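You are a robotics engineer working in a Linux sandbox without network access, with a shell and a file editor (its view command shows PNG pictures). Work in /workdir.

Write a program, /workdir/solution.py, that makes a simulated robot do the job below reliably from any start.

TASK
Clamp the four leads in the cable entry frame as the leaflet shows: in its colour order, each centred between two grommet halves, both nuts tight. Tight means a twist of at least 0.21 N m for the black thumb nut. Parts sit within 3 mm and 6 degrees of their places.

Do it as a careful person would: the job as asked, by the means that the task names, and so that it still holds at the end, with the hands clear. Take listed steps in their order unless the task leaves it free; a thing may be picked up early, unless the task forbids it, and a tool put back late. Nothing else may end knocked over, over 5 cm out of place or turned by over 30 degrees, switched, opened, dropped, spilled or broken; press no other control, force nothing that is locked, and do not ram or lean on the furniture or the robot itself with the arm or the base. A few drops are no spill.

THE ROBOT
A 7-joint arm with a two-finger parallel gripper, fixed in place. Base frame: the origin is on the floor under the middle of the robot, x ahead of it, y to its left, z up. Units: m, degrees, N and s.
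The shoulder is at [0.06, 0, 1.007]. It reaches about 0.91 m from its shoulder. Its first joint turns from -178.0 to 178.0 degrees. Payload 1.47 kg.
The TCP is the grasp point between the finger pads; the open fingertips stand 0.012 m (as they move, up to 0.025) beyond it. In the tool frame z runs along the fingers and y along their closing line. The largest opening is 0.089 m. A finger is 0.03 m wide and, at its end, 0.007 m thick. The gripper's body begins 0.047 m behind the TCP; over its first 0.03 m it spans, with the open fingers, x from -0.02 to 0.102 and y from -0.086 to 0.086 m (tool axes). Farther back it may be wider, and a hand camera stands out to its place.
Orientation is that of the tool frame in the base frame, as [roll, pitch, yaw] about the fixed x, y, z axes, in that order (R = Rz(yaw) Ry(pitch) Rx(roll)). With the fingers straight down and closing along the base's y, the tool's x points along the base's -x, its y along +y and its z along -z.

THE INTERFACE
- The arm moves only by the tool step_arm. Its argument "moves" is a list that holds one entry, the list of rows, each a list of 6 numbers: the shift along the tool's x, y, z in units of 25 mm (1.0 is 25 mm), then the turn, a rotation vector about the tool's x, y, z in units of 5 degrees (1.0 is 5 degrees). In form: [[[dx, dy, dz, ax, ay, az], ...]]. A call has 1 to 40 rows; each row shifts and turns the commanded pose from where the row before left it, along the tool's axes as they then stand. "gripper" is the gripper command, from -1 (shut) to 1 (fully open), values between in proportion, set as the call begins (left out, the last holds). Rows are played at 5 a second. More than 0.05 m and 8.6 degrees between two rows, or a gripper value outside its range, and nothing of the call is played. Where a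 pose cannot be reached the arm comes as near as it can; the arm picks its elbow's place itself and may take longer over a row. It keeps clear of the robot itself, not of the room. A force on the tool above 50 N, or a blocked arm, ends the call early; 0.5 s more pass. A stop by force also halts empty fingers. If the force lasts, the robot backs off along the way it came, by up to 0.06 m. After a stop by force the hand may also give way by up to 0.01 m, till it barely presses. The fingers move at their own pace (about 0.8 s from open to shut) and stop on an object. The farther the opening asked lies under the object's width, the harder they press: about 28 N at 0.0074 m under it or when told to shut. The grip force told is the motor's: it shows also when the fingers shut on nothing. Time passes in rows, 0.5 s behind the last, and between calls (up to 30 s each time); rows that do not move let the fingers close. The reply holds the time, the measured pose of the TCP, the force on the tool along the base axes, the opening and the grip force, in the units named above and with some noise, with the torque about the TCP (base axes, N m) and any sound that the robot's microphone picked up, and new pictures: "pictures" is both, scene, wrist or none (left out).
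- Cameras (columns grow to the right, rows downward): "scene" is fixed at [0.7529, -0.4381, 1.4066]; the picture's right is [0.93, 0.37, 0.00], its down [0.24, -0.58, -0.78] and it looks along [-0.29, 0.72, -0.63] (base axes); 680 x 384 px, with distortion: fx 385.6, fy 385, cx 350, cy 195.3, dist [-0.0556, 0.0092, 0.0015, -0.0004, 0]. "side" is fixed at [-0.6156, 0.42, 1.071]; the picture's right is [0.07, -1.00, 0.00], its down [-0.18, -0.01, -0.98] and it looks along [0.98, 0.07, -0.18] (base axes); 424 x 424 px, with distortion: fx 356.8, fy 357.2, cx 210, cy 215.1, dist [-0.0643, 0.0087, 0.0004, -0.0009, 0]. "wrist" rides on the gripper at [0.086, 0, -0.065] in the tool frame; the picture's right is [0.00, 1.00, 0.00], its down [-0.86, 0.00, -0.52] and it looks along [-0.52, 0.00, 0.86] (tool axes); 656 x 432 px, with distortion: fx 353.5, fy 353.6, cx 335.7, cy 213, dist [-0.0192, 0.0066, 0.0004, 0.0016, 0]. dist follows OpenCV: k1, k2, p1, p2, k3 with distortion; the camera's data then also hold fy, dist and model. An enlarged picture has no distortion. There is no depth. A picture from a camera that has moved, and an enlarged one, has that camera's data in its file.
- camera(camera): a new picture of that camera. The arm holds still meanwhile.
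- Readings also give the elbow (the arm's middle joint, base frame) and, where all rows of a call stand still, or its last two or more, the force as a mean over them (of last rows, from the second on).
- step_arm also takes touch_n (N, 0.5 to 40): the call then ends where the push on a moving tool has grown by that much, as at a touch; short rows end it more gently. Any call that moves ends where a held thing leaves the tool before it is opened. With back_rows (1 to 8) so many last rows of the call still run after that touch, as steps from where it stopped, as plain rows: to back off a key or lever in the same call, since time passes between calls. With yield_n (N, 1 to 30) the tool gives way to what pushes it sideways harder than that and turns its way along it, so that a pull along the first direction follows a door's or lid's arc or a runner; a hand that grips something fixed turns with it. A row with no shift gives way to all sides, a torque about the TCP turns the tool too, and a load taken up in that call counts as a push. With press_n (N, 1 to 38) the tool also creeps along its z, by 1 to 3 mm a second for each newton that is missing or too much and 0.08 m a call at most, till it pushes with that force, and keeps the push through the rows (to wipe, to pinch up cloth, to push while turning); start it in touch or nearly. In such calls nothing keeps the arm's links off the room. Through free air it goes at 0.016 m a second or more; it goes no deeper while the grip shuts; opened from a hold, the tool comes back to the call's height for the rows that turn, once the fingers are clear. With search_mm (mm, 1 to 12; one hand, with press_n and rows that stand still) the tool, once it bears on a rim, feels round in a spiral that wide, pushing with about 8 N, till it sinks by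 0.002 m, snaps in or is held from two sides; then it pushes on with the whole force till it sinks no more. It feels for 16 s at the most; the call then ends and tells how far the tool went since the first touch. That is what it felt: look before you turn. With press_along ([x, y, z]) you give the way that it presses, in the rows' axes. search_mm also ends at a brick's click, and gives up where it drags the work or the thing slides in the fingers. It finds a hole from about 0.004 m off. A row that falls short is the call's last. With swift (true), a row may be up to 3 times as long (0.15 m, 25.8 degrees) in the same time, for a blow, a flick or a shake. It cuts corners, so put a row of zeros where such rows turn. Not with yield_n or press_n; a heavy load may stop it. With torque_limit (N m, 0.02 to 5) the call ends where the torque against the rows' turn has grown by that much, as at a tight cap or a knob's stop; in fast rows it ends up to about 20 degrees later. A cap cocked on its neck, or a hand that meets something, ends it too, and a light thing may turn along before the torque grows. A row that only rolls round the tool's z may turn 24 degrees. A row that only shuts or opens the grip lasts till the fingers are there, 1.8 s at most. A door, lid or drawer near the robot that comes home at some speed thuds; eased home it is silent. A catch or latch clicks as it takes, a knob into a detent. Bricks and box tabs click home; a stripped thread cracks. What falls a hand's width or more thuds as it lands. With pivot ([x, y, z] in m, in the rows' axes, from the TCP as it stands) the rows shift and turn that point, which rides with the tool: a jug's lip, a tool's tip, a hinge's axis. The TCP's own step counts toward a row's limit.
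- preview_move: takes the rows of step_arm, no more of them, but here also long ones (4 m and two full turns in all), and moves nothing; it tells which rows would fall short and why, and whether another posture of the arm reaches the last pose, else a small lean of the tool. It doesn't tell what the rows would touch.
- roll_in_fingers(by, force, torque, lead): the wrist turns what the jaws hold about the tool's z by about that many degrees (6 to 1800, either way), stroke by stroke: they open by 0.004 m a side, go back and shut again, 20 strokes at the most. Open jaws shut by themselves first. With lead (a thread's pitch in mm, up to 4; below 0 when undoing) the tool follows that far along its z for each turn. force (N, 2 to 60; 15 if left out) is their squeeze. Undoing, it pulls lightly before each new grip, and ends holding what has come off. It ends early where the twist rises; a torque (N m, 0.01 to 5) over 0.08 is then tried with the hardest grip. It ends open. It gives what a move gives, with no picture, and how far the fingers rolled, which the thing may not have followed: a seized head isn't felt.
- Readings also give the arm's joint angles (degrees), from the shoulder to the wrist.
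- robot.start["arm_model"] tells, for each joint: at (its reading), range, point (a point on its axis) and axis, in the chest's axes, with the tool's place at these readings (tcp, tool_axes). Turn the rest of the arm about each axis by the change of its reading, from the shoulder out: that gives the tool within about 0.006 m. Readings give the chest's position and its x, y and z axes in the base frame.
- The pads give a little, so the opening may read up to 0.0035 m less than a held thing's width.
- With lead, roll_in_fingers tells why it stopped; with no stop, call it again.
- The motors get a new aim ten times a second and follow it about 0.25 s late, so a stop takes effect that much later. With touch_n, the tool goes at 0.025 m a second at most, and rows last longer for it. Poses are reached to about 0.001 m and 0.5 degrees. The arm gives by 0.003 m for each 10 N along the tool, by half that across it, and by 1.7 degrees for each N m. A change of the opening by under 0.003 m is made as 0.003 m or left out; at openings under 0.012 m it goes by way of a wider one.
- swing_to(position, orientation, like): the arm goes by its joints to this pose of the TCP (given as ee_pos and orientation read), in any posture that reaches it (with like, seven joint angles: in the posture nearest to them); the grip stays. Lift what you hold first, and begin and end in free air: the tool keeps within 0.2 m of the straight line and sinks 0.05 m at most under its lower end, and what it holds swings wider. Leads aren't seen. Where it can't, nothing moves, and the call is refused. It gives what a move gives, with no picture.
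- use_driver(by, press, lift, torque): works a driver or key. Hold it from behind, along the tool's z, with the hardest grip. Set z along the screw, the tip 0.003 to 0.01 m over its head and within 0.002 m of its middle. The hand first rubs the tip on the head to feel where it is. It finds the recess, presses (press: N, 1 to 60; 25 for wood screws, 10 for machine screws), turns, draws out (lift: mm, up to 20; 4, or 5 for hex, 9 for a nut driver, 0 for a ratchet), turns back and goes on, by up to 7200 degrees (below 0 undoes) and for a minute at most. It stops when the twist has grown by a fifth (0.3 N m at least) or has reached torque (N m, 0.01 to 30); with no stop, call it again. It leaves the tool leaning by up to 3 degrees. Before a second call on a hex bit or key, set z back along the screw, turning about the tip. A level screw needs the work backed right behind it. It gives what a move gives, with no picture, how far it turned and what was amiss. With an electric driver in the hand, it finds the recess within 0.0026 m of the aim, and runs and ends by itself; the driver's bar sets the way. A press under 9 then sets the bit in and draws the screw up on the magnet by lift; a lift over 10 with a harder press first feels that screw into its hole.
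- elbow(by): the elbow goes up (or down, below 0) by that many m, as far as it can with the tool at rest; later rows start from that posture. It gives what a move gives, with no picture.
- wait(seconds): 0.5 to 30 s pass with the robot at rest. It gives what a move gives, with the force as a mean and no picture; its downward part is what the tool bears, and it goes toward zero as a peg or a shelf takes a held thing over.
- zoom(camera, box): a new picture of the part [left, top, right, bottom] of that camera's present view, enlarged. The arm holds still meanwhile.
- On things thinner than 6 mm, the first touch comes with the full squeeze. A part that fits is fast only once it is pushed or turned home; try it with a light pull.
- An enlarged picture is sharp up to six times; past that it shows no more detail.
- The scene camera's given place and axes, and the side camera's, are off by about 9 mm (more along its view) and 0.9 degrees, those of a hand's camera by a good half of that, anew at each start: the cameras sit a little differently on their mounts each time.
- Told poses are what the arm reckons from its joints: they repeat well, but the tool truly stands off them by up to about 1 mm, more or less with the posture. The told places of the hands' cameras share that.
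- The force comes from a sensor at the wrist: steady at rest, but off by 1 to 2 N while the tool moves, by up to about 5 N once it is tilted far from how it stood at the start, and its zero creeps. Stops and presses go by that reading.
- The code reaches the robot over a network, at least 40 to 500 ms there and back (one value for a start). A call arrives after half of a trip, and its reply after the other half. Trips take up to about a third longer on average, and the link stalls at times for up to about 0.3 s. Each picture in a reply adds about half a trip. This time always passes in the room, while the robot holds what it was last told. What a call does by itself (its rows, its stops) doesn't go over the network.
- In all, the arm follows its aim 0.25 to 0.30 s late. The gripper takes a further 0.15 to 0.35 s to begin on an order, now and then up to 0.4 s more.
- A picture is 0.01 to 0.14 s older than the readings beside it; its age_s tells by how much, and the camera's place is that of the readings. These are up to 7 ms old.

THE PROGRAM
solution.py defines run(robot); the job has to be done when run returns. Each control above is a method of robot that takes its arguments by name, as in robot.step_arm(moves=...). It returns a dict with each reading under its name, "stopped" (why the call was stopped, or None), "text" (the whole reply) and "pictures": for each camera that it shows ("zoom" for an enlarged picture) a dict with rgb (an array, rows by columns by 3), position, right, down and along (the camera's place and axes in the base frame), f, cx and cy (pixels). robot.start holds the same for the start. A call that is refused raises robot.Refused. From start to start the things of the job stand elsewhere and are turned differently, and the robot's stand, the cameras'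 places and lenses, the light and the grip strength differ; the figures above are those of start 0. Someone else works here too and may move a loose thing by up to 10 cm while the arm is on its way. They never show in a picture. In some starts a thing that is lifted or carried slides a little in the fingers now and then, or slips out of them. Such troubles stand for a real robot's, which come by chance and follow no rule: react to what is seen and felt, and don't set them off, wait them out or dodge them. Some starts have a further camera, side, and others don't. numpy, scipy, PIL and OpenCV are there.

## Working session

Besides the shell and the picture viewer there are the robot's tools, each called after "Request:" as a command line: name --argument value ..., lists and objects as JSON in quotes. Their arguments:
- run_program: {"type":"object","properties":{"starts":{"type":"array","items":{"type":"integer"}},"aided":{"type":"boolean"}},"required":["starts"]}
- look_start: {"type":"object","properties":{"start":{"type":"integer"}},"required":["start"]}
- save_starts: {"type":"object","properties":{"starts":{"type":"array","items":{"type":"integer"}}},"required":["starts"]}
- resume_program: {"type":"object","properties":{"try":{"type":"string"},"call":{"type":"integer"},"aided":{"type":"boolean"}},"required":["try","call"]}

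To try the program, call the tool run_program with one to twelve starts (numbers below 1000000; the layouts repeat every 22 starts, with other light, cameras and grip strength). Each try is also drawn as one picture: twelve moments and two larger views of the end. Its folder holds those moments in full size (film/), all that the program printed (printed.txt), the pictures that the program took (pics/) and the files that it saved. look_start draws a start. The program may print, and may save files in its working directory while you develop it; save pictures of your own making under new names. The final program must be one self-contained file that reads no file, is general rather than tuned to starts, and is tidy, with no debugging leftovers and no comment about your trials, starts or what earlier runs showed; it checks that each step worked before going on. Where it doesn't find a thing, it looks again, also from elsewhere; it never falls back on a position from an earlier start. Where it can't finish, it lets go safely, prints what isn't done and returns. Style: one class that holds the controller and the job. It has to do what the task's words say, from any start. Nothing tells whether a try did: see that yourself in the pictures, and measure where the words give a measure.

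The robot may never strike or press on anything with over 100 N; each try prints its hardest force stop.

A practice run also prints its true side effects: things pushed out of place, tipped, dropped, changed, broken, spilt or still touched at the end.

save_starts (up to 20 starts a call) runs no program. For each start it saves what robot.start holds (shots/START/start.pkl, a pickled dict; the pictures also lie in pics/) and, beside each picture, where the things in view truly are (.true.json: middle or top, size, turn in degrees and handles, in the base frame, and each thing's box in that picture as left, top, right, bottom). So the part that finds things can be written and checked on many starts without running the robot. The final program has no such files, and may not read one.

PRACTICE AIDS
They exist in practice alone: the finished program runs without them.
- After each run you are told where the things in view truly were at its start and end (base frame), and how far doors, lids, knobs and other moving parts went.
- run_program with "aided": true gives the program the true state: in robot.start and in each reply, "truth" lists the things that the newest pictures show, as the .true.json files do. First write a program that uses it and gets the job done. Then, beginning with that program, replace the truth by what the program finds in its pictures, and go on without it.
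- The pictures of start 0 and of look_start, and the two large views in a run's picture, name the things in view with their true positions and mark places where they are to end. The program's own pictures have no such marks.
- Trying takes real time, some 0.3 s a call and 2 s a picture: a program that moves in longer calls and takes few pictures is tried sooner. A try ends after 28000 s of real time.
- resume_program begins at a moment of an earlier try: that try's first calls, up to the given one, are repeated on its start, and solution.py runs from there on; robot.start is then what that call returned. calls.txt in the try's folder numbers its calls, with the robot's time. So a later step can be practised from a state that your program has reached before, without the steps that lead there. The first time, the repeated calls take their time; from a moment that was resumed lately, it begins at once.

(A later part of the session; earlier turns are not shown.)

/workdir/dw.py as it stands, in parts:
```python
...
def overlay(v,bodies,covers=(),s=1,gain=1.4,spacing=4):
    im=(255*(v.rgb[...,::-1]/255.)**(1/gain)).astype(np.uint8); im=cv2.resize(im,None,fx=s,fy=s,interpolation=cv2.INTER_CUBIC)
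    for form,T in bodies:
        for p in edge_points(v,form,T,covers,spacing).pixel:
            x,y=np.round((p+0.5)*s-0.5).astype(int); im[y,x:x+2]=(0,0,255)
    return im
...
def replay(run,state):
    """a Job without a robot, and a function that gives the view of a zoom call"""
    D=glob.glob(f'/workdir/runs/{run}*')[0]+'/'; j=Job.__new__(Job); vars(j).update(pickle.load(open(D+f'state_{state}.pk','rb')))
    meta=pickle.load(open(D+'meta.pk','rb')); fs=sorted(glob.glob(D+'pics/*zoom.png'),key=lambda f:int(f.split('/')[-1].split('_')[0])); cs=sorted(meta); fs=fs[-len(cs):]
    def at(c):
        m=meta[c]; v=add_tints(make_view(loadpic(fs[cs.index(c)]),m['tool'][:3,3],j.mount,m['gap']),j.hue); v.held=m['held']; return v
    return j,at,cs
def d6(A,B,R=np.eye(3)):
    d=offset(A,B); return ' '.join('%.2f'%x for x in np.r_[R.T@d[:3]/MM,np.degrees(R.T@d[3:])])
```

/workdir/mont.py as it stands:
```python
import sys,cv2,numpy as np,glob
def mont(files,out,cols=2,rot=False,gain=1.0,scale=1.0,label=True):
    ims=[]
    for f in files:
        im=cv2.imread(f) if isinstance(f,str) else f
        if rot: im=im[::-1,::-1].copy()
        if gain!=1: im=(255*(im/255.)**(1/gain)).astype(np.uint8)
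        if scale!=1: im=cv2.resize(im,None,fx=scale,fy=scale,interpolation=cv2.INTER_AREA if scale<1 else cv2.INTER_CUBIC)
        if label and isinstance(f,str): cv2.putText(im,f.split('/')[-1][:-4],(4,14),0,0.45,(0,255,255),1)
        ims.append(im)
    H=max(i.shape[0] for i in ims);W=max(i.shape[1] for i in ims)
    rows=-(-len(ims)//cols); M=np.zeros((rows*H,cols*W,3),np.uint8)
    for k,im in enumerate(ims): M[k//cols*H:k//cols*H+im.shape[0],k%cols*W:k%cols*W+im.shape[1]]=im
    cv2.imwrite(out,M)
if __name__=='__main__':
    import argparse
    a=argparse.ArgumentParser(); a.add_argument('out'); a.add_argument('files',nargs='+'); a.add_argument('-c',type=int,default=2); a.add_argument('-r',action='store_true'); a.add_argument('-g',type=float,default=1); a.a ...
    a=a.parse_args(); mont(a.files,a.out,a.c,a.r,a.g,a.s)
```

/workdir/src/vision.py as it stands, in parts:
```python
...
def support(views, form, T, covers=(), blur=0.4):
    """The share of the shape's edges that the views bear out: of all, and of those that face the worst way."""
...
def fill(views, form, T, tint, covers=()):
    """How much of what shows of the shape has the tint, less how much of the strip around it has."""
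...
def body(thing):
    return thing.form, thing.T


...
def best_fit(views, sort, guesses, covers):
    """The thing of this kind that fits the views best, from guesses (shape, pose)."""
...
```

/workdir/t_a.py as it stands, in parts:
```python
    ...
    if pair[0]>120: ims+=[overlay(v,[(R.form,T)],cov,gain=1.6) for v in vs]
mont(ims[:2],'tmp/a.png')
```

```bash
cd /workdir && grep -E '!|SEAT' runs/033_start2/log.txt | cut -c1-170; echo; grep -E '!' runs/033_start6/log.txt | cut -c1-170; tail -60 runs/033_start6/log.txt | cut -c1-170
```

```text
c45 t68 !bench 0.74 facing 39 missing [] weak []
c73 t115 SEAT blue half 0.13 0.15 -0.42 0.12 0.01 0.24
c93 t145 !load half -0.34 0.04 0.22 -0.43 0.59 0.07 s0.47 w0.43 gap 32.8
c96 t149 !load half 0.07 0.02 -0.01 -0.07 -0.06 -0.13 s0.47 w0.44 gap 32.8
c104 t162 SEAT black half -0.17 0.23 -0.09 -0.04 0.03 0.10
c111 t171 !plan blue half 0.1s lean 16/16 extra 12 cost 51 pinch 0 at [-7.7  0.   0.5]
c139 t218 SEAT blue half 0.32 0.14 -0.38 -0.02 0.57 0.08
c159 t250 !load half -0.60 0.04 -0.74 -0.36 -0.16 -0.06 s0.47 w0.44 gap 32.8
c162 t254 !load half -0.07 0.01 0.08 0.03 -0.45 0.05 s0.47 w0.44 gap 32.8
c176 t277 SEAT black half 0.44 -0.08 -0.22 -0.03 -0.21 -0.28
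c208 t327 SEAT orange lead 0.04 -0.26 0.03 -0.78 0.00 0.24
c228 t356 !load lead 0.53 -0.17 -2.01 0.01 1.34 -0.31 s0.62 w0.49 gap 15.7
c240 t374 SEAT yellow lead -0.39 1.14 -0.11 -0.73 0.00 0.09
c263 t412 !load lead 0.47 0.00 -0.53 0.26 0.25 -0.11 s0.55 w0.41 gap 20.8
c272 t425 SEAT green lead 0.11 0.58 -1.70 0.05 0.00 -0.50
c292 t456 !load lead 1.63 -0.06 -2.32 -0.18 0.72 -0.04 s0.62 w0.47 gap 15.7
c304 t473 SEAT white lead 0.31 0.61 1.81 -1.53 -0.00 -0.28
c311 t482 !refit failed 2 blue half r56 a1 z7.6 t178 g0.00 d 0.00 0.00 0.00 0.00 0.00 0.00
c347 t534 SEAT blue half 0.63 0.33 -0.15 -0.06 -0.30 0.03
c354 t542 !refit failed 2 tray r65 a12 z-0.8 t0 g0.00 d 0.00 0.00 0.00 0.00 0.00 0.00
c367 t563 !load half -0.41 -0.00 0.11 -0.10 0.49 -0.10 s0.49 w0.44 gap 32.8
c370 t567 !load half 0.06 -0.00 -0.07 -0.03 -0.10 0.11 s0.46 w0.41 gap 32.8
c384 t588 SEAT black half 0.51 -0.11 -0.32 0.08 -0.14 -0.23
c416 t636 SEAT blue half 0.00 0.25 -0.47 0.13 0.11 0.22
c439 t668 !load half -0.12 0.04 0.14 0.14 -0.38 0.06 s0.44 w0.40 gap 32.8
c452 t686 !load half 0.01 -0.02 -0.03 0.04 0.11 0.05 s0.46 w0.41 gap 32.8
c473 t718 SEAT black half -0.15 0.03 -0.39 -0.02 -0.17 0.17
c517 t786 SEAT bar -0.22 0.21 0.81 1.11 0.53 0.25
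c548 t830 SEAT washer 0.03 -0.22 0.41 -0.34 -0.24 0.00
c568 t860 !TROUBLE pick the washer cannot be pinched
c568 t860 !recover 1
c578 t875 !find_frame d -0.29 0.09 -0.22 -0.00 0.00 0.00
c593 t902 !STOP step_arm stopped in row 1: the held thing left the tool
c621 t942 SEAT washer 0.99 -0.07 -0.09 3.51 6.70 0.00
c628 t948 !refit failed 2 tray r65 a12 z-0.5 t0 g0.00 d 0.00 0.00 0.00 0.00 0.00 0.00
c702 t1049 SEAT nut -1.00 0.76 7.79 -0.69 -0.25 -0.00
c708 t1058 !refit 2 nut r73 a4 z11.3 t0 g1.22 d -0.14 0.15 0.02 10.35 -2.52 -0.07
c758 t1130 SEAT nut -0.69 0.33 8.40 -0.56 -0.66 -0.00

c45 t70 !bench 0.7388 facing 43 missing [] weak []
c112 t173 !load half -0.14 -0.05 0.42 0.06 0.42 -0.16 s0.49 w0.45 gap 32.8
c185 t285 !load half -0.01 -0.08 4.06 0.23 -0.04 0.08 s0.51 w0.49 gap 32.3
c188 t289 !load half -0.05 0.02 0.00 -0.36 0.06 -0.25 s0.49 w0.46 gap 32.3
c291 t446 !refit 2 white lead r64 a87 z22.2 t0 g1.23 d 0.48 -1.20 -0.59 0.06 -0.06 -0.04
c304 t468 !load lead 1.31 -0.22 -2.07 0.12 0.99 -0.19 s0.64 w0.50 gap 16.0
c323 t496 !refit failed 2 tray r59 a24 z-0.6 t0 g0.00 d 0.00 0.00 0.00 0.00 0.00 0.00
c355 t545 !refit 2 black half r33 a42 z9.3 t180 g1.22 d 1.05 -1.49 -1.09 -3.14 -3.60 -0.31
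c371 t573 !load half 0.05 -0.02 -0.04 -0.06 -0.03 -0.07 s0.48 w0.46 gap 32.3
c385 t594 !refit failed 2 tray r59 a24 z-0.6 t0 g0.00 d 0.00 0.00 0.00 0.00 0.00 0.00
c432 t669 !load half 0.96 -0.11 3.93 0.02 2.16 0.14 s0.52 w0.50 gap 32.3
c435 t673 !load half 0.96 0.02 1.45 0.23 4.08 -0.07 s0.48 w0.43 gap 32.0
c466 t721 !STOP step_arm stopped in row 4: the held thing left the tool
c466 t721 !TROUBLE glide the bar has slipped out of the fingers
c466 t721 !recover 2
c476 t735 !find_frame d -0.20 0.04 -0.09 0.05 0.06 0.04
c476 t735 !survey 0
c503 t766 !find_frame d 0.25 0.55 -0.09 0.05 -0.07 0.16
c503 t766 !found [] missing []
c528 t810 !load bar 0.35 -0.13 2.23 0.56 0.82 0.19 s0.69 w0.55 gap 30.1
c596 t914 !STOP swing_to the held thing left the tool
c596 t914 !SOUND ['heard: thud']
c596 t914 !TROUBLE travel the washer has slipped out of the fingers
c596 t914 !recover 1
c604 t923 !TROUBLE find_frame the frame is not to be seen
c604 t923 !recover 2
c612 t933 !find_frame d -0.08 1.31 -0.07 0.08 0.05 0.11
c612 t933 !survey 0
c639 t964 !find_frame d 0.37 0.32 0.14 0.00 -0.07 0.17
c639 t964 !found [] missing []
c645 t975 !plan washer 10.7s None
c645 t975 !lay_ready
c645 t975 !plan washer 9.8s None
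c645 t975 !plan washer 9.7s None
c645 t975 !plan washer 10.8s None
c645 t975 !plan washer 10.5s None
c645 t975 !TROUBLE lay_ready no way to take the washer
c645 t975 !recover 3
c653 t1016 !find_frame d 0.20 -0.45 0.16 -0.01 -0.00 -0.16
c659 t1022 !plan washer 9.4s lean 56/56 extra 12 cost 187 pinch 1 at [-1.7  1.  10.5]
c667 t1047 !TROUBLE pick the washer cannot be pinched
c509 t778 refit 2 green lead r58 a62 z36.5 t0 g1.44 d 0.39 -0.27 -0.46 0.35 0.88 -0.02
c509 t778 refit 2 orange lead r49 a61 z36.8 t0 g1.45 d -0.56 0.04 -2.03 0.50 1.22 -0.06
c509 t778 refit 2 yellow lead r54 a61 z36.5 t0 g1.46 d -0.65 0.31 -3.02 0.68 1.69 0.03
c515 t787 refit 2 tray r58 a24 z0.4 t0 g1.53 d -0.48 -1.33 0.60 -0.15 -0.05 -0.40
c515 t787 refit 2 washer r55 a28 z8.0 t1 g1.40 d 0.02 -0.35 1.16 1.35 -5.64 -0.07
c515 t787 refit 2 bar r59 a37 z16.7 t5 g1.55 d -0.13 -0.36 -0.78 -2.44 2.35 -0.32
c515 t787 plan bar 0.0s lean 5/0 extra 12 cost 14 pinch 0 at [28.  0. -3.]
c524 t805 picked d 0.31 -0.45 -0.02 0.00 0.00 0.02 gap 30.1
c528 t810 !load bar 0.35 -0.13 2.23 0.56 0.82 0.19 s0.69 w0.55 gap 30.1
c528 t810 frame d -0.55 -0.32 0.43 -0.09 -0.02 0.07 z 0.51 s0.69 w0.56
c531 t813 load bar -0.00 -0.04 -0.25 0.73 0.02 -0.01 s0.69 w0.60 gap 30.1
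c531 t813 frame d 0.10 0.19 0.19 -0.01 -0.00 0.02 z 0.70 s0.69 w0.64
c537 t826 release at [ 0.1 -0.4 62.1] F [0.8 0.5 1. ] M [ 24. -71. -46.]
c541 t830 frame d 0.19 -0.36 -0.60 -0.01 -0.00 -0.04 z 0.10 s0.67 w0.61
c541 t830 refit 1 bar r56 a61 z62.8 t9 g1.64 d 0.86 -0.95 0.13 -2.59 -8.45 0.03
c548 t840 frame d 0.17 0.60 -0.56 0.08 0.06 -0.06 z -0.47 s0.63 w0.62
c548 t840 refit 2 bar r56 a62 z62.1 t2 g1.62 d 0.01 1.60 -0.68 1.39 7.19 0.07
c548 t840 SEAT bar 0.51 -0.73 0.62 -1.68 0.57 0.26
c554 t846 refit 2 tray r58 a24 z0.6 t0 g1.48 d -0.47 -0.91 0.18 0.01 -0.08 -0.25
c554 t846 refit 2 washer r55 a28 z6.6 t0 g1.30 d 0.20 -0.50 -1.47 -0.21 -1.41 -0.00
c554 t846 refit 2 washer r53 a32 z15.6 t0 g1.33 d 0.20 -1.04 -0.22 -1.08 2.15 0.01
c554 t846 plan washer 1.5s lean 0/0 extra 12 cost 15 pinch 0 at [ 0.   0.  -2.7]
c563 t865 picked d 0.10 -0.35 0.30 -0.34 -0.13 0.00 gap 20.8
c567 t870 load washer -0.04 0.03 0.02 0.21 0.02 0.06 s0.72 w0.70 gap 20.8
c567 t870 frame d -0.02 -1.19 1.09 -0.03 -0.05 -0.19 z 0.62 s0.68 w0.63
c570 t873 load washer -0.06 -0.01 0.06 -0.12 -0.08 -0.12 s0.73 w0.71 gap 20.8
c570 t873 frame d 0.01 0.21 -0.37 0.02 -0.01 0.11 z 0.25 s0.71 w0.66
c572 t877 release at [-101.4    0.1   74.7] F [0.2 0.2 0.1] M [-34.  26.   0.]
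c576 t882 frame d -0.15 -0.10 -0.09 -0.06 0.13 -0.02 z 0.15 s0.72 w0.72
c576 t882 refit 1 washer r46 a60 z69.6 t0 g1.66 d 0.12 -0.14 0.14 -0.22 -0.32 -0.00
c576 t882 SEAT washer -0.09 -0.17 0.02 -0.32 -0.04 -0.00
c583 t890 refit 2 tray r58 a24 z0.5 t0 g1.50 d 0.26 0.70 -0.09 -0.06 0.07 0.32
c583 t890 refit 2 washer r55 a28 z7.0 t0 g1.44 d 0.10 0.18 0.45 -0.12 0.40 0.00
c583 t890 plan washer 0.4s lean 0/0 extra 12 cost 27 pinch 1 at [ 0.   0.  -1.3]
c592 t907    after grip z 6.00 F [0.5, -1.3, 5.5] gap 19.5 7.0
c593 t908    after grip z 6.10 F [0.4, -1.4, 6.1] gap 19.5 17.7
c594 t910 picked d 0.17 -0.37 0.01 -0.28 -0.24 0.00 gap 19.5
c596 t914 !STOP swing_to the held thing left the tool
c596 t914 !SOUND ['heard: thud']
c596 t914 !TROUBLE travel the washer has slipped out of the fingers
c596 t914 !recover 1
c604 t923 !TROUBLE find_frame the frame is not to be seen
c604 t923 !recover 2
c612 t933 !find_frame d -0.08 1.31 -0.07 0.08 0.05 0.11
c612 t933 !survey 0
c639 t964 !find_frame d 0.37 0.32 0.14 0.00 -0.07 0.17
c639 t964 !found [] missing []
c645 t975 refit 2 washer r65 a55 z1.7 t0 g1.50 d -0.27 0.03 -1.27 2.09 -28.08 0.03
c645 t975 !plan washer 10.7s None
c645 t975 !lay_ready
c645 t975 !plan washer 9.8s None
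c645 t975 !plan washer 9.7s None
c645 t975 !plan washer 10.8s None
c645 t975 !plan washer 10.5s None
c645 t975 !TROUBLE lay_ready no way to take the washer
c645 t975 !recover 3
c653 t1016 !find_frame d 0.20 -0.45 0.16 -0.01 -0.00 -0.16
c659 t1022 refit 2 washer r65 a55 z0.7 t0 g1.50 d 0.19 -0.26 -0.97 0.10 0.77 0.00
c659 t1022 !plan washer 9.4s lean 56/56 extra 12 cost 187 pinch 1 at [-1.7  1.  10.5]
c667 t1047 !TROUBLE pick the washer cannot be pinched
```

View /workdir/runs/033_start2/film.png

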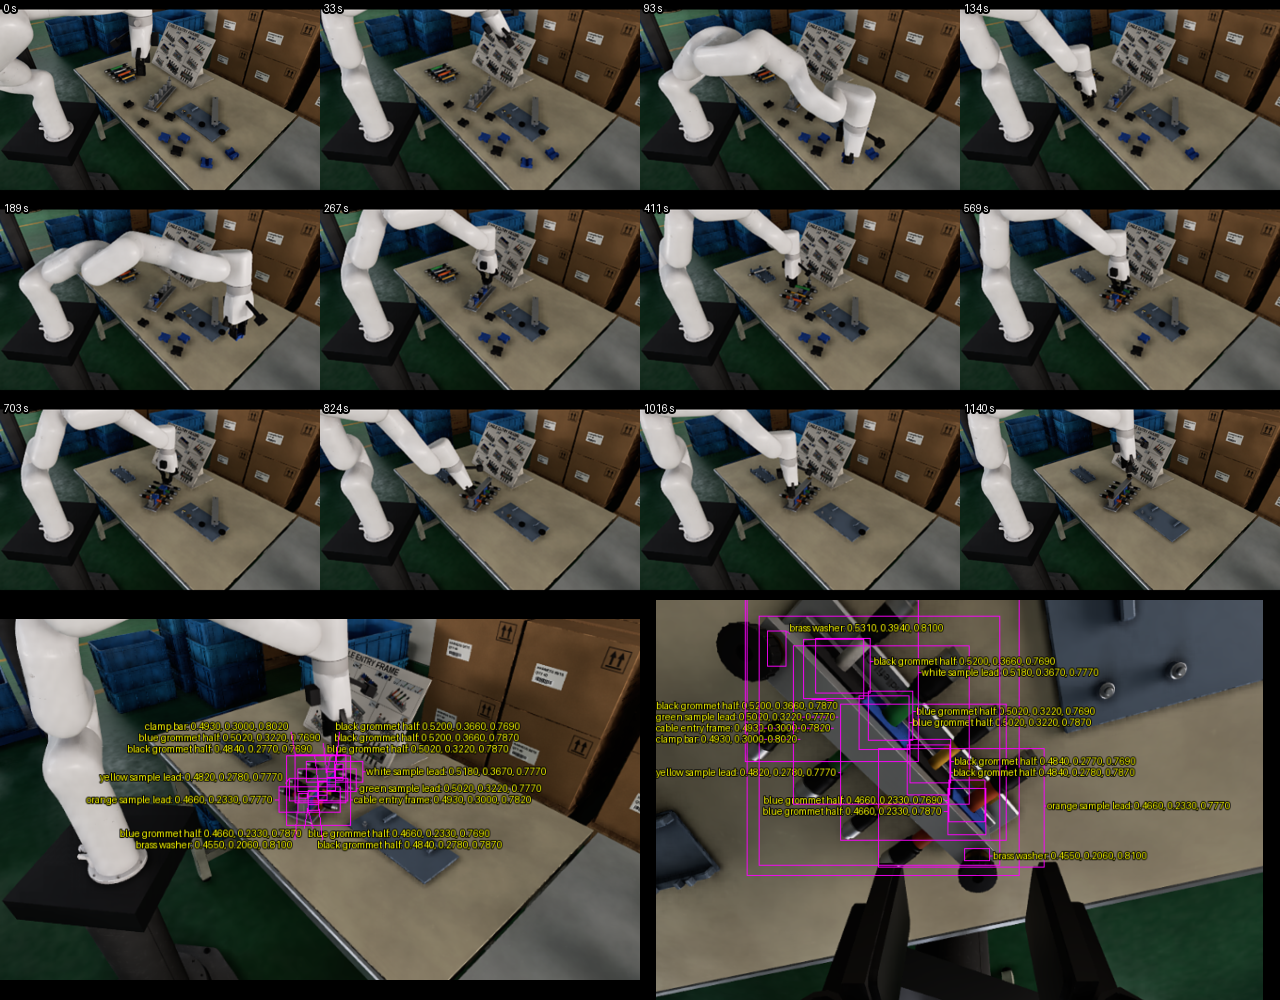

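View /workdir/runs/033_start6/film.png

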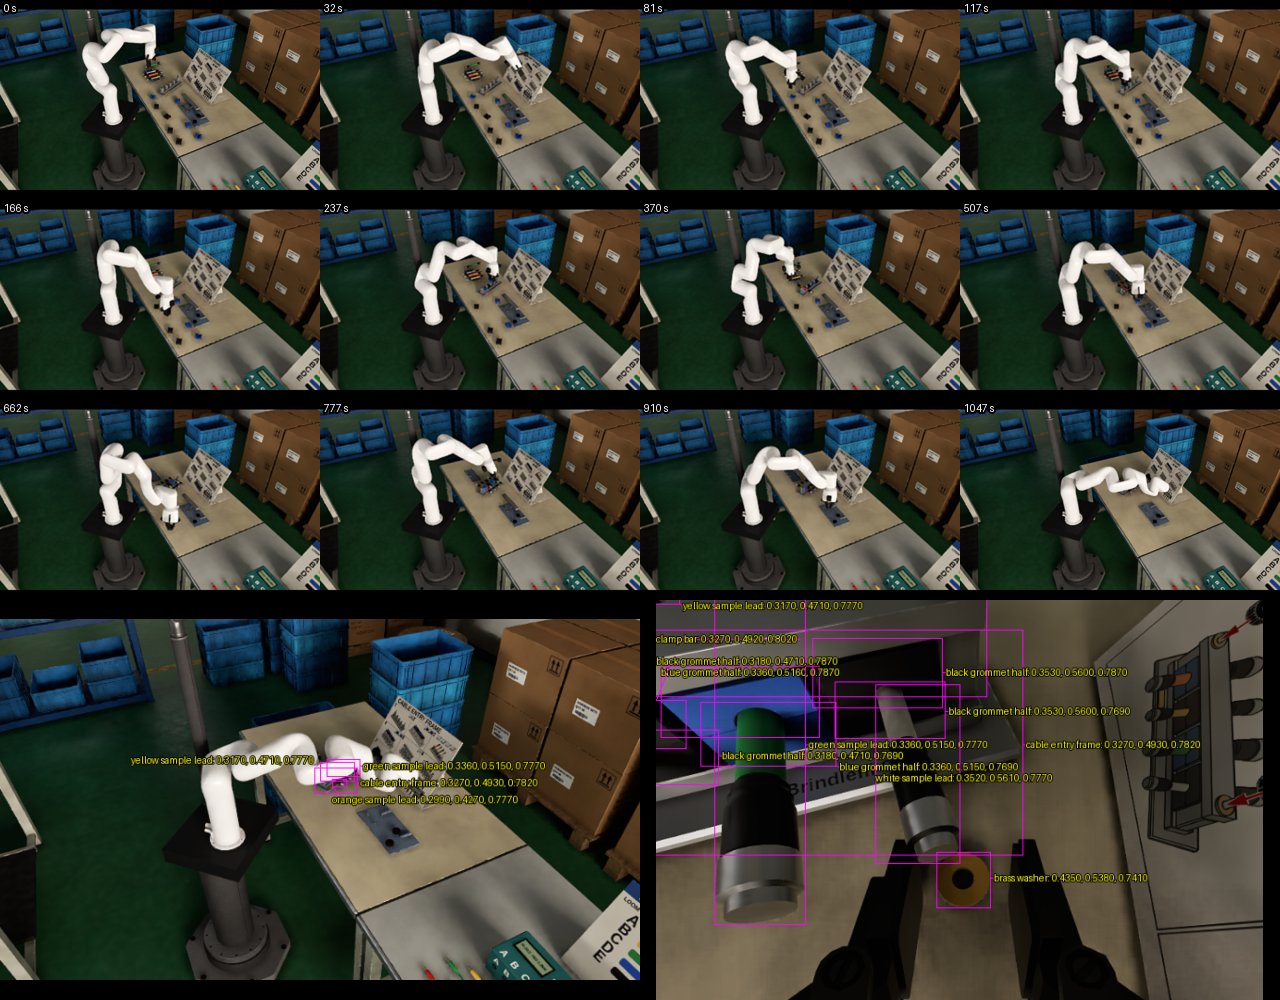

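```bash
cd /workdir && ls runs/033_start6/ov | tail -8; sed -n '/c446/,/c509/p' runs/033_start6/log.txt | cut -c1-150 | head -50; grep -n -B12 -A25 'c568 t860 !TROUBLE' runs/033_start2/log.txt | cut -c1-150
```

```text
0567_frame.jpg
0570_frame.jpg
0576_refit_washer.jpg
0583_refit_tray.jpg
0583_refit_washer.jpg
0594_pick.jpg
0645_refit_washer.jpg
0659_refit_washer.jpg
194-c536 t814 load washer -0.29 0.00 0.92 -0.17 -0.62 -0.14 s0.69 w0.66 gap 19.5
195-c536 t814 frame d -0.08 -0.29 0.20 0.07 -0.00 -0.01 z -0.05 s0.71 w0.68
196-c539 t817 load washer 0.09 -0.01 -0.09 -0.14 0.20 -0.14 s0.67 w0.62 gap 19.5
197-c539 t817 frame d 0.07 0.12 0.40 -0.04 0.03 -0.03 z 0.35 s0.74 w0.71
198-c544 t826 release at [-101.6    0.3   76.3] F [-0.   0.   0.1] M [9. 4. 0.]
199-c548 t830 frame d 0.17 0.01 0.13 0.00 -0.03 0.02 z 0.48 s0.72 w0.70
200-c548 t830 refit 1 washer r45 a28 z70.1 t0 g1.63 d 0.28 0.07 0.50 0.11 -0.41 0.00
201-c548 t830 SEAT washer 0.03 -0.22 0.41 -0.34 -0.24 0.00
202-c555 t836 refit 2 tray r65 a12 z-1.1 t0 g1.55 d 0.00 0.84 -0.10 0.11 -0.11 0.36
203-c555 t836 refit 2 washer r61 a15 z6.8 t0 g1.55 d -0.02 -0.18 0.26 0.04 0.12 0.00
204-c555 t836 plan washer 0.4s lean 0/0 extra 12 cost 27 pinch 1 at [ 0.   0.  -1.3]
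205-c564 t853    after grip z 5.80 F [-1.7, 0.0, 4.4] gap 20.8 2.1
206:c568 t860 !TROUBLE pick the washer cannot be pinched
207-c568 t860 !recover 1
208-c578 t875 !find_frame d -0.29 0.09 -0.22 -0.00 0.00 0.00
209-c584 t883 refit 2 tray r65 a12 z-0.5 t0 g1.54 d -0.56 0.05 0.64 -0.00 -0.12 -0.08
210-c584 t883 refit 2 washer r60 a15 z6.9 t0 g1.53 d -2.22 1.07 -0.03 -0.04 0.04 0.00
211-c584 t883 plan washer 0.5s lean 0/0 extra 12 cost 28 pinch 1 at [ 0.   0.  -1.3]
212-c593 t902 !STOP step_arm stopped in row 1: the held thing left the tool
213-c593 t902    after grip z 5.90 F [-0.7, 0.2, 0.8] gap 20.3 0.5
214-c598 t909    after grip z 5.79 F [-1.4, 0.0, 4.6] gap 19.5 7.5
215-c599 t911    after grip z 5.79 F [-2.1, -0.2, 5.7] gap 19.5 16.5
216-c600 t913 picked d -0.09 0.13 0.12 0.04 -0.07 -0.00 gap 19.5
217-c604 t919 load washer -0.84 0.02 0.16 0.24 -0.05 -0.07 s0.71 w0.68 gap 19.5
218-c604 t919 frame d -0.08 0.15 -0.40 0.02 -0.04 0.02 z -0.14 s0.69 w0.60
219-c607 t922 load washer -0.44 0.00 0.42 0.16 -0.43 -0.03 s0.72 w0.70 gap 19.5
220-c607 t922 frame d 0.10 0.16 0.41 -0.03 0.04 -0.10 z 0.27 s0.72 w0.68
221-c612 t930 STOP step_arm stopped in row 3: touch
222-c612 t930    at [101.2  -0.2  83.6] F [-0.4  0.3  0.2] M [ -6. -11.  -0.]
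223-c617 t937 release at [101.1   0.4  75.5] F [-0.  -0.2  0.2] M [19. -6. -0.]
224-c621 t942 frame d -0.17 -0.16 -0.41 0.04 -0.02 0.00 z -0.14 s0.69 w0.64
225-c621 t942 refit 1 washer r61 a40 z69.1 t8 g1.55 d 0.55 0.63 -0.45 -4.84 5.82 0.00
226-c621 t942 SEAT washer 0.99 -0.07 -0.09 3.51 6.70 0.00
227-c628 t948 !refit failed 2 tray r65 a12 z-0.5 t0 g0.00 d 0.00 0.00 0.00 0.00 0.00 0.00
228-c628 t948 refit 2 nut r65 a8 z11.4 t0 g1.27 d 0.03 0.08 -2.77 -0.04 -0.76 -0.00
229-c628 t948 plan nut 0.0s lean 0/0 extra 12 cost 2 pinch 0 at [ 0.  0. -4.]
230-c637 t964 picked d -1.16 0.77 1.25 -0.72 0.01 0.00 gap 30.1
231-c641 t969 load nut -0.10 0.16 -0.65 0.54 -0.05 0.17 s0.62 w0.48 gap 30.1
```

```bash
cd /workdir && grep -n -E '^c(45[0-9]|46[0-9]) ' runs/033_start6/log.txt | cut -c1-150; ls runs/033_start6/*.pk | tr '\n' ' '; sed -n 560,570p runs/033_start2/calls.txt | cut -c1-300; cat > tmp/a.py <<'E'
from dw import *
j,at,cs=replay('033_start6',604)
print([c for c in cs if 596<=c<=612])
F=j.the('frame')
out=[]
for pair in ([c for c in cs if 596<c<=604],[c for c in cs if 604<c<=612]):
    vs=[at(c) for c in pair]
    s=best_fit(vs,F.kind,[body(F)],[]); print(s.grade,support(vs,*body(F)),fill(vs,F.form,F.T,'grey'),d6(F.T,s.T))
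    out.append(np.hstack([overlay(v,[body(F)]) for v in vs]))
cv2.imwrite('tmp/a.png',np.vstack(out))
E
PYTHONPATH=. python tmp/a.py
```

```text
158:c451 t697 frame d 0.16 0.22 -0.05 0.28 -0.05 -0.06 z 0.01 s0.67 w0.55
159:c451 t697 refit 2 white lead r63 a62 z36.5 t0 g1.36 d -0.64 0.15 -3.00 0.65 1.61 0.08
160:c451 t697 refit 2 green lead r58 a62 z36.5 t0 g1.52 d 0.34 -0.25 -0.34 0.34 0.85 0.01
161:c451 t697 refit 2 orange lead r49 a61 z36.6 t0 g1.45 d -0.41 -0.07 -2.24 0.59 1.43 -0.04
162:c451 t697 refit 2 yellow lead r54 a61 z36.6 t0 g1.50 d -0.56 0.29 -2.84 0.69 1.70 0.02
163:c457 t703 refit 2 tray r58 a24 z-0.5 t0 g1.41 d -0.31 -1.15 0.05 -0.05 -0.06 -0.37
164:c457 t703 refit 2 washer r55 a28 z6.3 t2 g1.44 d 0.07 -1.23 -1.06 0.01 -7.83 0.12
165:c457 t703 refit 2 bar r60 a37 z16.2 t5 g1.55 d 0.81 -0.15 -0.17 -1.17 0.25 -0.15
166:c457 t703 plan bar 0.0s lean 5/0 extra 12 cost 14 pinch 0 at [28.  0. -3.]
167:c466 t721 !STOP step_arm stopped in row 4: the held thing left the tool
168:c466 t721 !TROUBLE glide the bar has slipped out of the fingers
169:c466 t721 !recover 2
runs/033_start6/meta.pk runs/033_start6/state_123.pk runs/033_start6/state_165.pk runs/033_start6/state_194.pk runs/033_start6/state_225.pk runs/033_start6/state_255.pk runs/033_start6/state_284.pk runs/033_start6/state_316.pk runs/033_start6/state_348.pk runs/033_start6/state_378.pk runs/033_start6/state_412.pk runs/033_start6/state_444.pk runs/033_start6/state_45.pk runs/033_start6/state_466.pk runs/033_start6/state_548.pk runs/033_start6/state_576.pk runs/033_start6/state_596.pk runs/033_start6/state_604.pk runs/033_start6/state_645.pk runs/033_start6/state_667.pk runs/033_start6/state_92.pk 560 846.9 s zoom
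561 848.8 s step_arm
562 850.1 s step_arm
563 852.0 s step_arm
564 853.2 s step_arm
565 854.9 s step_arm
566 856.6 s step_arm
567 858.3 s step_arm
568 860.2 s step_arm
569 861.7 s step_arm
570 863.4 s step_armTraceback (most recent call last):
  File "/workdir/tmp/a.py", line 1, in <module>
    from dw import *
  File "/workdir/dw.py", line 3, in <module>
    if os.path.exists(f'/workdir/src/{_f}.py'): exec(compile(open(f'/workdir/src/{_f}.py').read(),f'/workdir/src/{_f}.py','exec'))
                                                ~~~~^^^^^^^^^^^^^^^^^^^^^^^^^^^^^^^^^^^^^^^^^^^^^^^^^^^^^^^^^^^^^^^^^^^^^^^^^^^^^^
  File "/workdir/src/geo.py", line 6, in <module>
    import cv2
ModuleNotFoundError: No module named 'cv2'
```

View /workdir/tmp/a.png

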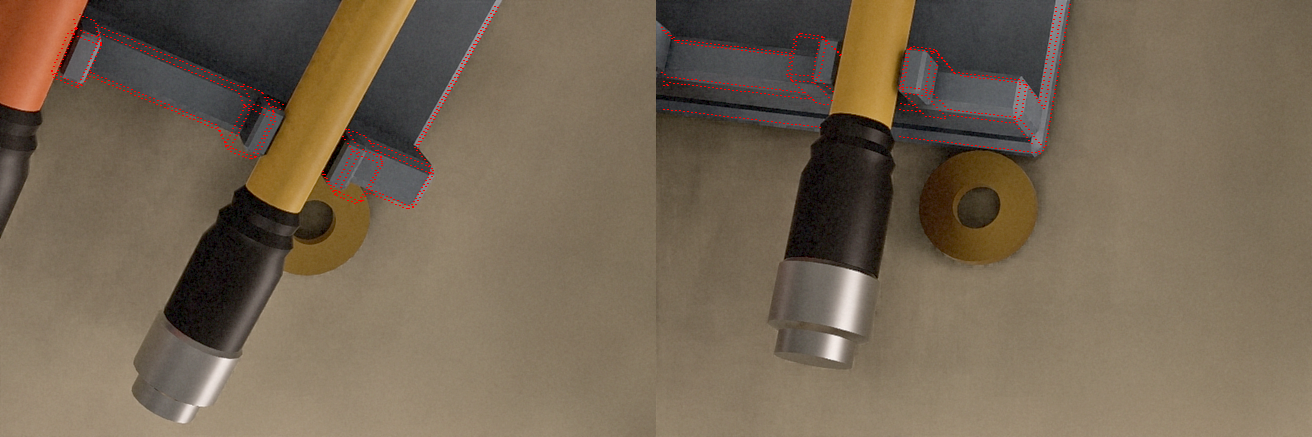

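```bash
cd /workdir && cat > py <<'E'
#!/bin/bash
cd /workdir; PYTHONPATH=/workdir:$PYTHONPATH exec python "$@"
E
chmod +x py; ./py tmp/a.py
```

```text
[601, 604, 609, 612]
1.1311399900898134 (np.float64(0.521024453835754), np.float64(0.5190909109592918)) 0.5090502770299473 -1.21 0.55 0.01 0.07 -0.01 0.17
1.2941599855430614 (np.float64(0.5380079284680778), np.float64(0.5263341322718995)) 0.6823631538441448 -1.24 0.42 -0.07 -0.01 0.09 0.11
```

View /workdir/tmp/a.png

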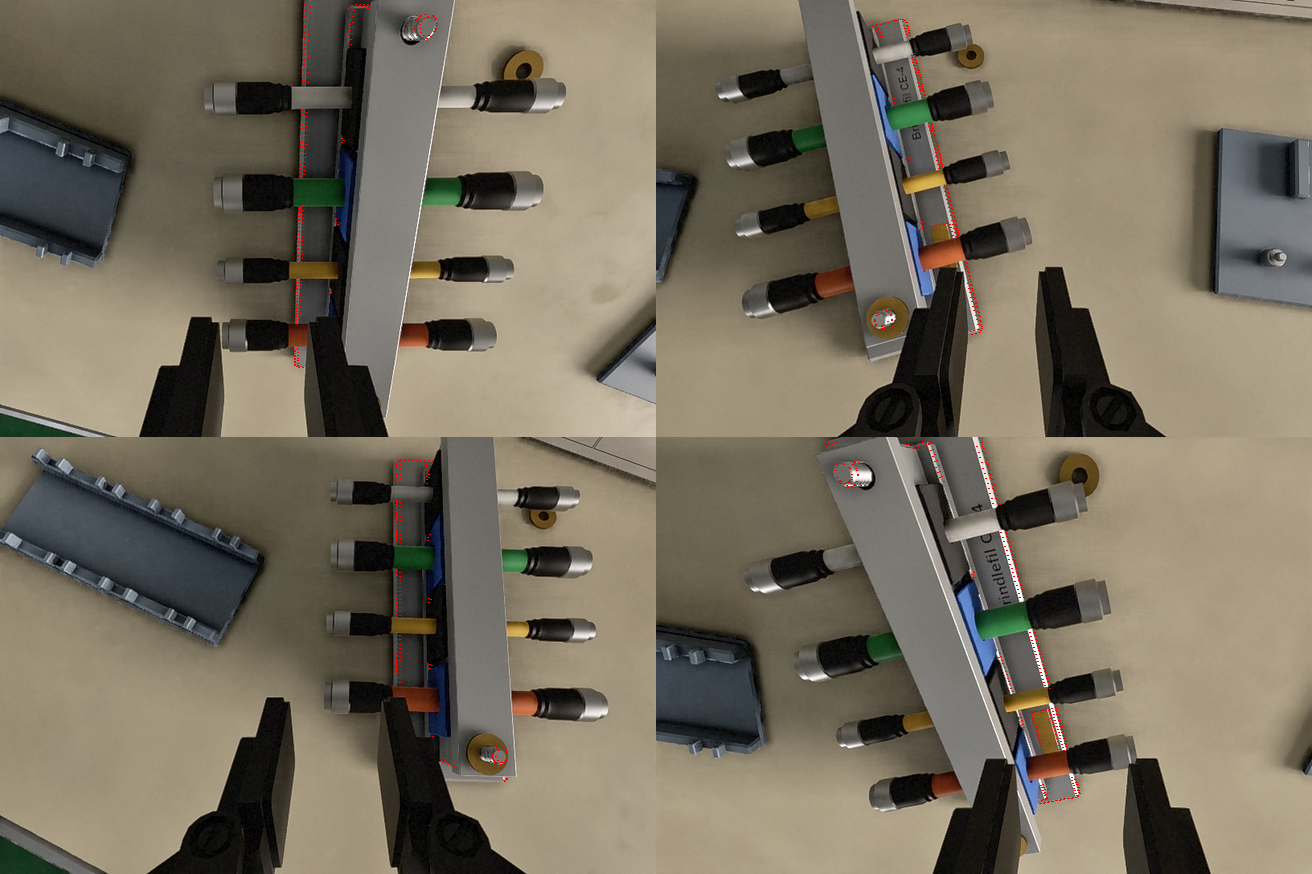

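```bash
cd /workdir && cat src/geo.py | sed -n 1,175p; cat src/kin.py
```

```text
import contextlib
import functools
import itertools
from types import SimpleNamespace as Record

import cv2
import numpy as np
from scipy.spatial import ConvexHull
from scipy.spatial.transform import Rotation

MM = 0.001
X, Y, Z = np.eye(3)
GRAIN = 4.0             # the least contrast that counts as an edge


# ---------------------------------------------------------------- poses

def unit(v):
    return v / np.maximum(np.linalg.norm(v, axis=-1, keepdims=True), 1e-12)


def spin(axis, degrees):
    return Rotation.from_rotvec(np.radians(degrees) * unit(np.asarray(axis, float))).as_matrix()


def pose(at=(0, 0, 0), axes=np.eye(3)):
    T = np.eye(4)
    T[:3, :3], T[:3, 3] = axes, at
    return T


def turned(axis, degrees):
    return pose(axes=spin(axis, degrees))


def inverse(T):
    return pose(-T[:3, :3].T @ T[:3, 3], T[:3, :3].T)


def carry(T, points):
    return np.asarray(points) @ T[:3, :3].T + T[:3, 3]


def nudged(T, d):
    """T shifted by d[:3] and turned by d[3:] (radians) about its origin, along the outer axes."""
    return pose(T[:3, 3] + d[:3], Rotation.from_rotvec(d[3:]).as_matrix() @ T[:3, :3])


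def offset(A, B):
    """The nudge that takes pose A to pose B."""
    return np.r_[B[:3, 3] - A[:3, 3], Rotation.from_matrix(B[:3, :3] @ A[:3, :3].T).as_rotvec()]


def apart(A, B):
    """Distance (m) and angle (degrees) between two poses."""
    d = offset(A, B)
    return np.linalg.norm(d[:3]), np.degrees(np.linalg.norm(d[3:]))


def angle(a, b):
    return np.degrees(np.arccos(np.clip(unit(a) @ unit(b), -1, 1)))


def heading(v):
    return np.degrees(np.arctan2(v[1], v[0]))


# ---------------------------------------------------------------- shapes

def solid(corners, smooth=0.0):
    """A convex body from its corners (mm). Edges flatter than `smooth` degrees show only in outline.

    An edge is a row of its two ends, the normals of its two faces and whether it is smooth."""
    corners = np.asarray(corners, float) * MM
    hull = ConvexHull(corners)
    planes = hull.equations
    edges = []
    for i, others in enumerate(hull.neighbors):
        for k, j in enumerate(others):
            bend = planes[i, :3] @ planes[j, :3]
            if j > i and bend < 0.99999:
                a, b = corners[np.delete(hull.simplices[i], k)]
                edges.append(np.r_[a, b, planes[i, :3], planes[j, :3], bend > np.cos(np.radians(smooth))])
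    _, first = np.unique(np.round(planes, 6), axis=0, return_index=True)
    middle = (corners.min(0) + corners.max(0)) / 2
    return Record(corners=corners, planes=planes[first], edges=np.array(edges), middle=middle,
                  radius=np.linalg.norm(corners - middle, axis=1).max())


def block(low, high, bevel=0.0):
    """A box between two corners (mm), with bevelled edges."""
    middle, half = np.add(low, high) / 2, np.abs(np.subtract(high, low)) / 2
    signs = np.array(list(itertools.product((-1, 1), repeat=3)))
    return solid([middle + s * (half - bevel * (1 - keep)) for s in signs for keep in np.eye(3)])


def plate(low, high, radius):
    """A box between two corners (mm), with the edges along y rounded."""
    middle, half = np.add(low, high) / 2, np.abs(np.subtract(high, low)) / 2
    signs = np.array(list(itertools.product((-1, 1), repeat=3)))
    return solid([middle + s * (half - radius * np.array([1 - np.cos(a), 0, 1 - np.sin(a)]))
                  for s in signs for a in np.linspace(0, np.pi / 2, 5)], smooth=25)


def lathe(profile, at=(0, 0, 0), axes=np.eye(3), sides=36):
    """A convex body of revolution about z from (radius, z) pairs (mm)."""
    rings = np.vstack([circle(r, (0, 0, z), sides) for r, z in profile])
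    return solid(rings @ np.transpose(axes) + at, smooth=360 / sides + 8)


def circle(radius, at, sides=36):
    a = np.linspace(0, 2 * np.pi, sides, endpoint=False)
    return np.c_[radius * np.cos(a), radius * np.sin(a), np.zeros(sides)] + at


def drawn(points, face, closed=True):
    """The edges of a line (mm) that lies on a face with the given normal."""
    a = np.asarray(points, float) * MM
    edges = np.c_[a, np.roll(a, -1, axis=0), np.tile(face, (len(a), 2)), np.zeros(len(a))]
    return edges if closed else edges[:-1]


def distance(points, solids):
    """How far the points lie outside the nearest of the solids; below zero inside."""
    out = np.full(len(points), np.inf)
    for s in solids:
        out = np.minimum(out, (points @ s.planes[:, :3].T + s.planes[:, 3]).max(1))
    return out


def pieces(edges, length):
    """The edges cut into short pieces: each piece's edge and two ends."""
    counts = np.ceil(np.linalg.norm(edges[:, 3:6] - edges[:, 0:3], axis=1) / length + 1e-6).astype(int)
    index = np.repeat(np.arange(len(edges)), counts)
    step = (edges[index, 3:6] - edges[index, 0:3]) / counts[index, None]
    first = edges[index, 0:3] + step * (np.arange(len(index)) - (np.cumsum(counts) - counts)[index])[:, None]
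    return index, first, first + step


def shape(solids, lines=(), cut=None, grain=2.5 * MM):
    """A body made of solids and drawn lines, without the edges that are buried or that `cut` takes away."""
    edges = list(lines)
    for s in solids:
        index, a, b = pieces(s.edges, 0.6 * MM)
        keep = distance((a + b) / 2, [o for o in solids if o is not s]) > 0.02 * MM
        if cut:
            keep &= ~cut((a + b) / 2 / MM)
        joined = keep[1:] & keep[:-1] & (index[1:] == index[:-1])
        begins, ends = keep & ~np.r_[False, joined], keep & ~np.r_[joined, False]
        edges.append(np.c_[a[begins], b[ends], s.edges[index[begins], 6:]])
    corners = np.vstack([s.corners for s in solids])
    points = np.vstack([corners] + [pieces(s.edges, grain)[1] for s in solids])
    _, first = np.unique(np.round(points / grain * 1.5), axis=0, return_index=True)
    return Record(solids=solids, edges=np.vstack(edges), corners=corners, points=points[first], riders=[],
                  low=corners.min(0), high=corners.max(0), radius=np.linalg.norm(corners, axis=1).max())


def squeezed(form, axis, ratio):
    """The shape, shortened a little along one of its own axes."""
    k = 1 + (ratio - 1) * np.abs(axis)
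    solids = [solid(s.corners * k / MM) for s in form.solids]
    return Record(**{**vars(form), "solids": solids, "edges": form.edges * np.r_[k, k, np.ones(7)]})


def riders(form, T):
    """The bodies that sit on a shape and move with it."""
    return [(other, T @ U) for other, U in form.riders]


def depths(eye, sights, bodies, margin=0.0):
    """How far from the eye each line of sight first meets one of the bodies, given as (shape, pose)."""
    out = np.full(len(sights), np.inf)
    for form, T in bodies:
        e, ways = carry(inverse(T), eye), sights @ T[:3, :3]
        for s in form.solids:


# ---------------------------------------------------------------- the arm's geometry

def read_chain(start):
    """The joint axes and the tool's pose at one set of joint readings, in the base frame."""
    model = start["arm_model"]
    chest = pose(start["chest position"], Rotation.from_matrix(np.transpose(start["chest axes"])).as_matrix())
    tool = pose(model["tcp"], Rotation.from_matrix(np.transpose(model["tool_axes"])).as_matrix())
    axes = unit(np.array(model["axis"]) @ chest[:3, :3].T)
    return Record(at=np.array(model["at"]), range=np.array(model["range"]), tool=chest @ tool, axes=axes,
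                  points=carry(chest, model["point"]), shoulder=carry(chest, model["point"][0]))


def forward(chain, joints):
    """The tool's pose, and each joint's point and axis, at these joint angles."""
    turns = Rotation.from_rotvec(chain.axes * np.radians(joints - chain.at)[:, None]).as_matrix()
    R, t = np.eye(3), np.zeros(3)
    points, axes = np.empty((7, 3)), np.empty((7, 3))
    for i, (turn, point) in enumerate(zip(turns, chain.points)):
        points[i], axes[i] = R @ point + t, R @ chain.axes[i]
        R = R @ turn
        t = points[i] - R @ point
    return pose(t, R) @ chain.tool, points, axes


def fingers_down(yaw):
    """Tool axes with the fingers straight down and the camera towards this heading."""
    return spin(Z, yaw) @ np.diag([1.0, -1.0, -1.0])


def posture(chain, T):
    """Elbow-up joint angles for a tool pose, well inside the joints' ranges, or None."""
    out = T[:3, 3] - chain.shoulder
    roll = (heading(out) - heading(T[:3, 0] - T[2, 0] * T[:3, 2] / min(T[2, 2] - 1, -0.1)) + 180) % 360 - 180
    q = np.array([heading(out), 10, 0, 100, 0, 60, roll], float)
    keep_straight = np.diag([0, 0, 1, 0, 0.3, 0, 0]) * 1e-6
    for _ in range(25):
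        tool, points, axes = forward(chain, q)
        miss = offset(tool, T) * [1, 1, 1, 0.3, 0.3, 0.3]
        J = np.vstack([np.cross(axes, tool[:3, 3] - points).T, 0.3 * axes.T])
        step = np.degrees(np.linalg.solve(J.T @ J + keep_straight + 1e-8 * np.eye(7),
                                          J.T @ miss - keep_straight @ np.radians(q)))
        q += step * min(1, 25 / max(np.abs(step).max(), 1e-9))
        if q[3] < 10:
            return None
        if np.abs(step).max() < 0.05:
            break
    q[6] = (q[6] + 180) % 360 - 180
    free = np.all(q > chain.range[:, 0] + 8) and np.all(q < chain.range[:, 1] - 5)
    return q if free and np.linalg.norm(miss) < 0.3 * MM and q[3] > 24 and abs(q[2]) < 45 else None
```

```bash
cd /workdir && sed -n 175,290p src/geo.py; sed -n 278,290p src/job.py
```

```text
        for s in form.solids:
            to_middle = s.middle - e
            near = np.flatnonzero(to_middle @ to_middle - (ways @ to_middle) ** 2 < (s.radius + MM) ** 2)
            if len(near):
                rate = ways[near] @ s.planes[:, :3].T + 1e-12
                t = (margin - s.planes[:, :3] @ e - s.planes[:, 3]) / rate
                enter, leave = np.where(rate < 0, t, 0).max(1), np.where(rate > 0, t, np.inf).min(1)
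                out[near] = np.minimum(out[near], np.where(enter < leave, enter, np.inf))
    return out


def hidden(points, eye, bodies, margin):
    return depths(eye, unit(points - eye), bodies, margin) < np.linalg.norm(points - eye, axis=1)


def clearance(form, T, bodies, enough=20 * MM):
    """The least distance, up to `enough`, between a shape and the bodies; below zero where they overlap."""
    least = enough
    for other, U in bodies:
        if np.linalg.norm(T[:3, 3] - U[:3, 3]) < form.radius + other.radius + enough:
            for a, b, between in ((form, other, inverse(U) @ T), (other, form, inverse(T) @ U)):
                p = carry(between, a.points)
                p = p[np.all((p > b.low - enough) & (p < b.high + enough), axis=1)]
                if len(p):
                    least = min(least, distance(p, b.solids).min())
    return least


# ---------------------------------------------------------------- pictures

def project(view, points):
    p = carry(inverse(view.pose), points)
    return view.f * p[..., :2] / np.maximum(p[..., 2:], 1e-3) + view.centre


def rays(view, pixels):
    p = (np.asarray(pixels, float) - view.centre) / view.f
    return np.concatenate([p, np.ones_like(p[..., :1])], -1) @ view.pose[:3, :3].T


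def on_level(view, pixels, z):
    """Where the lines of sight through the pixels meet the height z."""
    eye, d = view.pose[:3, 3], rays(view, pixels)
    return eye + d * (z - eye[2]) / np.minimum(d[..., 2:], -1e-3)


def inside(view, pixels, border=0):
    size = np.array(view.image.shape[1::-1])
    return np.all((pixels >= border) & (pixels <= size - 1 - border), axis=-1)


def sample(image, pixels):
    p = np.asarray(pixels, np.float32)
    flat = p.reshape(len(p), -1, 2)
    values = cv2.remap(image, flat, None, cv2.INTER_LINEAR, borderMode=cv2.BORDER_REPLICATE)
    return values.reshape(p.shape[:-1] + image.shape[2:])


def edge_points(view, form, T, covers=(), spacing=5.0):
    """Points on the edges of a shape that the view should show, with the edges' normals in the picture."""
    eye = carry(inverse(T), view.pose[:3, 3])
    e = form.edges
    sight = eye - (e[:, 0:3] + e[:, 3:6]) / 2
    first, second = np.sum(sight * e[:, 6:9], 1) > 0, np.sum(sight * e[:, 9:12], 1) > 0
    index = np.flatnonzero((first != second) | first & (e[:, 12] == 0))
    a, b = project(view, carry(T, e[index, 0:3])), project(view, carry(T, e[index, 3:6]))
    length = np.minimum(np.linalg.norm(b - a, axis=1), 3000)
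    ends = np.cumsum(length)
    stations = np.arange(spacing / 2, length.sum() - 1e-6, spacing)
    k = np.searchsorted(ends, stations)
    part = 1 - (ends[k] - stations) / length[k]
    index = index[k]
    world = carry(T, e[index, 0:3] + part[:, None] * (e[index, 3:6] - e[index, 0:3]))
    pixel = project(view, world)
    keep = inside(view, pixel, 4)
    keep[keep] = ~hidden(world[keep], view.pose[:3, 3], [(form, T)], -0.1 * MM)
    keep[keep] = ~hidden(world[keep], view.pose[:3, 3], [*covers, *view.covers, *riders(form, T)], 0.4 * MM)
    normal = unit(b - a)[k] @ [[0, 1], [-1, 0]]
    return Record(world=world[keep], pixel=pixel[keep], normal=normal[keep])


def edge_peaks(view, marks, reach):
    """Sub-pixel places and weights of the contrast peaks that lie across each edge point."""
    across = marks.pixel[:, None] + np.arange(-reach - 2, reach + 3)[None, :, None] * marks.normal[:, None]
    along = marks.normal[:, None] @ [[0, 1], [-1, 0]]
    strips = sum(sample(view.image, across + t * along) for t in (-2, -1, 0, 1, 2)) / 5
    contrast = np.linalg.norm(strips[:, 2:] - strips[:, :-2], axis=2)
    left, mid, right = contrast[:, :-2], contrast[:, 1:-1], contrast[:, 2:]
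    peak = (mid > left) & (mid >= right) & (mid > GRAIN)
    peak &= mid > 0.35 * cv2.dilate(contrast, np.ones((1, 7), np.uint8))[:, 1:-1]
    shift = 0.5 * (left - right) / np.minimum(left - 2 * mid + right, -1e-6)
    return np.arange(-reach, reach + 1) + np.clip(shift, -0.5, 0.5), peak * mid / (mid + 3 * GRAIN)


def match(view, marks, blur):
    """A soft choice among the peaks near each edge point: how far it lies off, and how sure it is."""
    if not len(marks.pixel):
        return np.zeros(0), np.zeros(0)
    place, weight = edge_peaks(view, marks, int(2.5 * blur) + 1)
    weight = weight * np.exp(-0.5 * (place / blur) ** 2)
    total = weight.sum(1)
    return (weight * place).sum(1) / np.maximum(total, 1e-9), total / (total + 0.25)


def pixel_rates(view, marks, origin):
    """How far edge points move along their normals for a nudge of their body about the origin."""
    p = carry(inverse(view.pose), marks.world)
    g = np.c_[marks.normal, -np.sum(marks.normal * p[:, :2], 1) / p[:, 2]] * view.f / p[:, 2:]
    g = g @ view.pose[:3, :3].T
    return np.c_[g, np.cross(marks.world - origin, g)]
        self.take_in(views, self.middle(), 0.68, SEARCH_ORDER)
        self.take_in(views, self.middle(), 0.68, SEARCH_ORDER, anyhow=True)

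    def find(self, name):
        """The loose things of this name, looked for if need be."""
        for attempt in range(3):
            if not self.loose(name):
                self.survey(attempt)
        if not self.loose(name):
            raise RuntimeError(f"no {name} is to be seen")
        return self.loose(name)

    def look_around(self, place, attempt):
```

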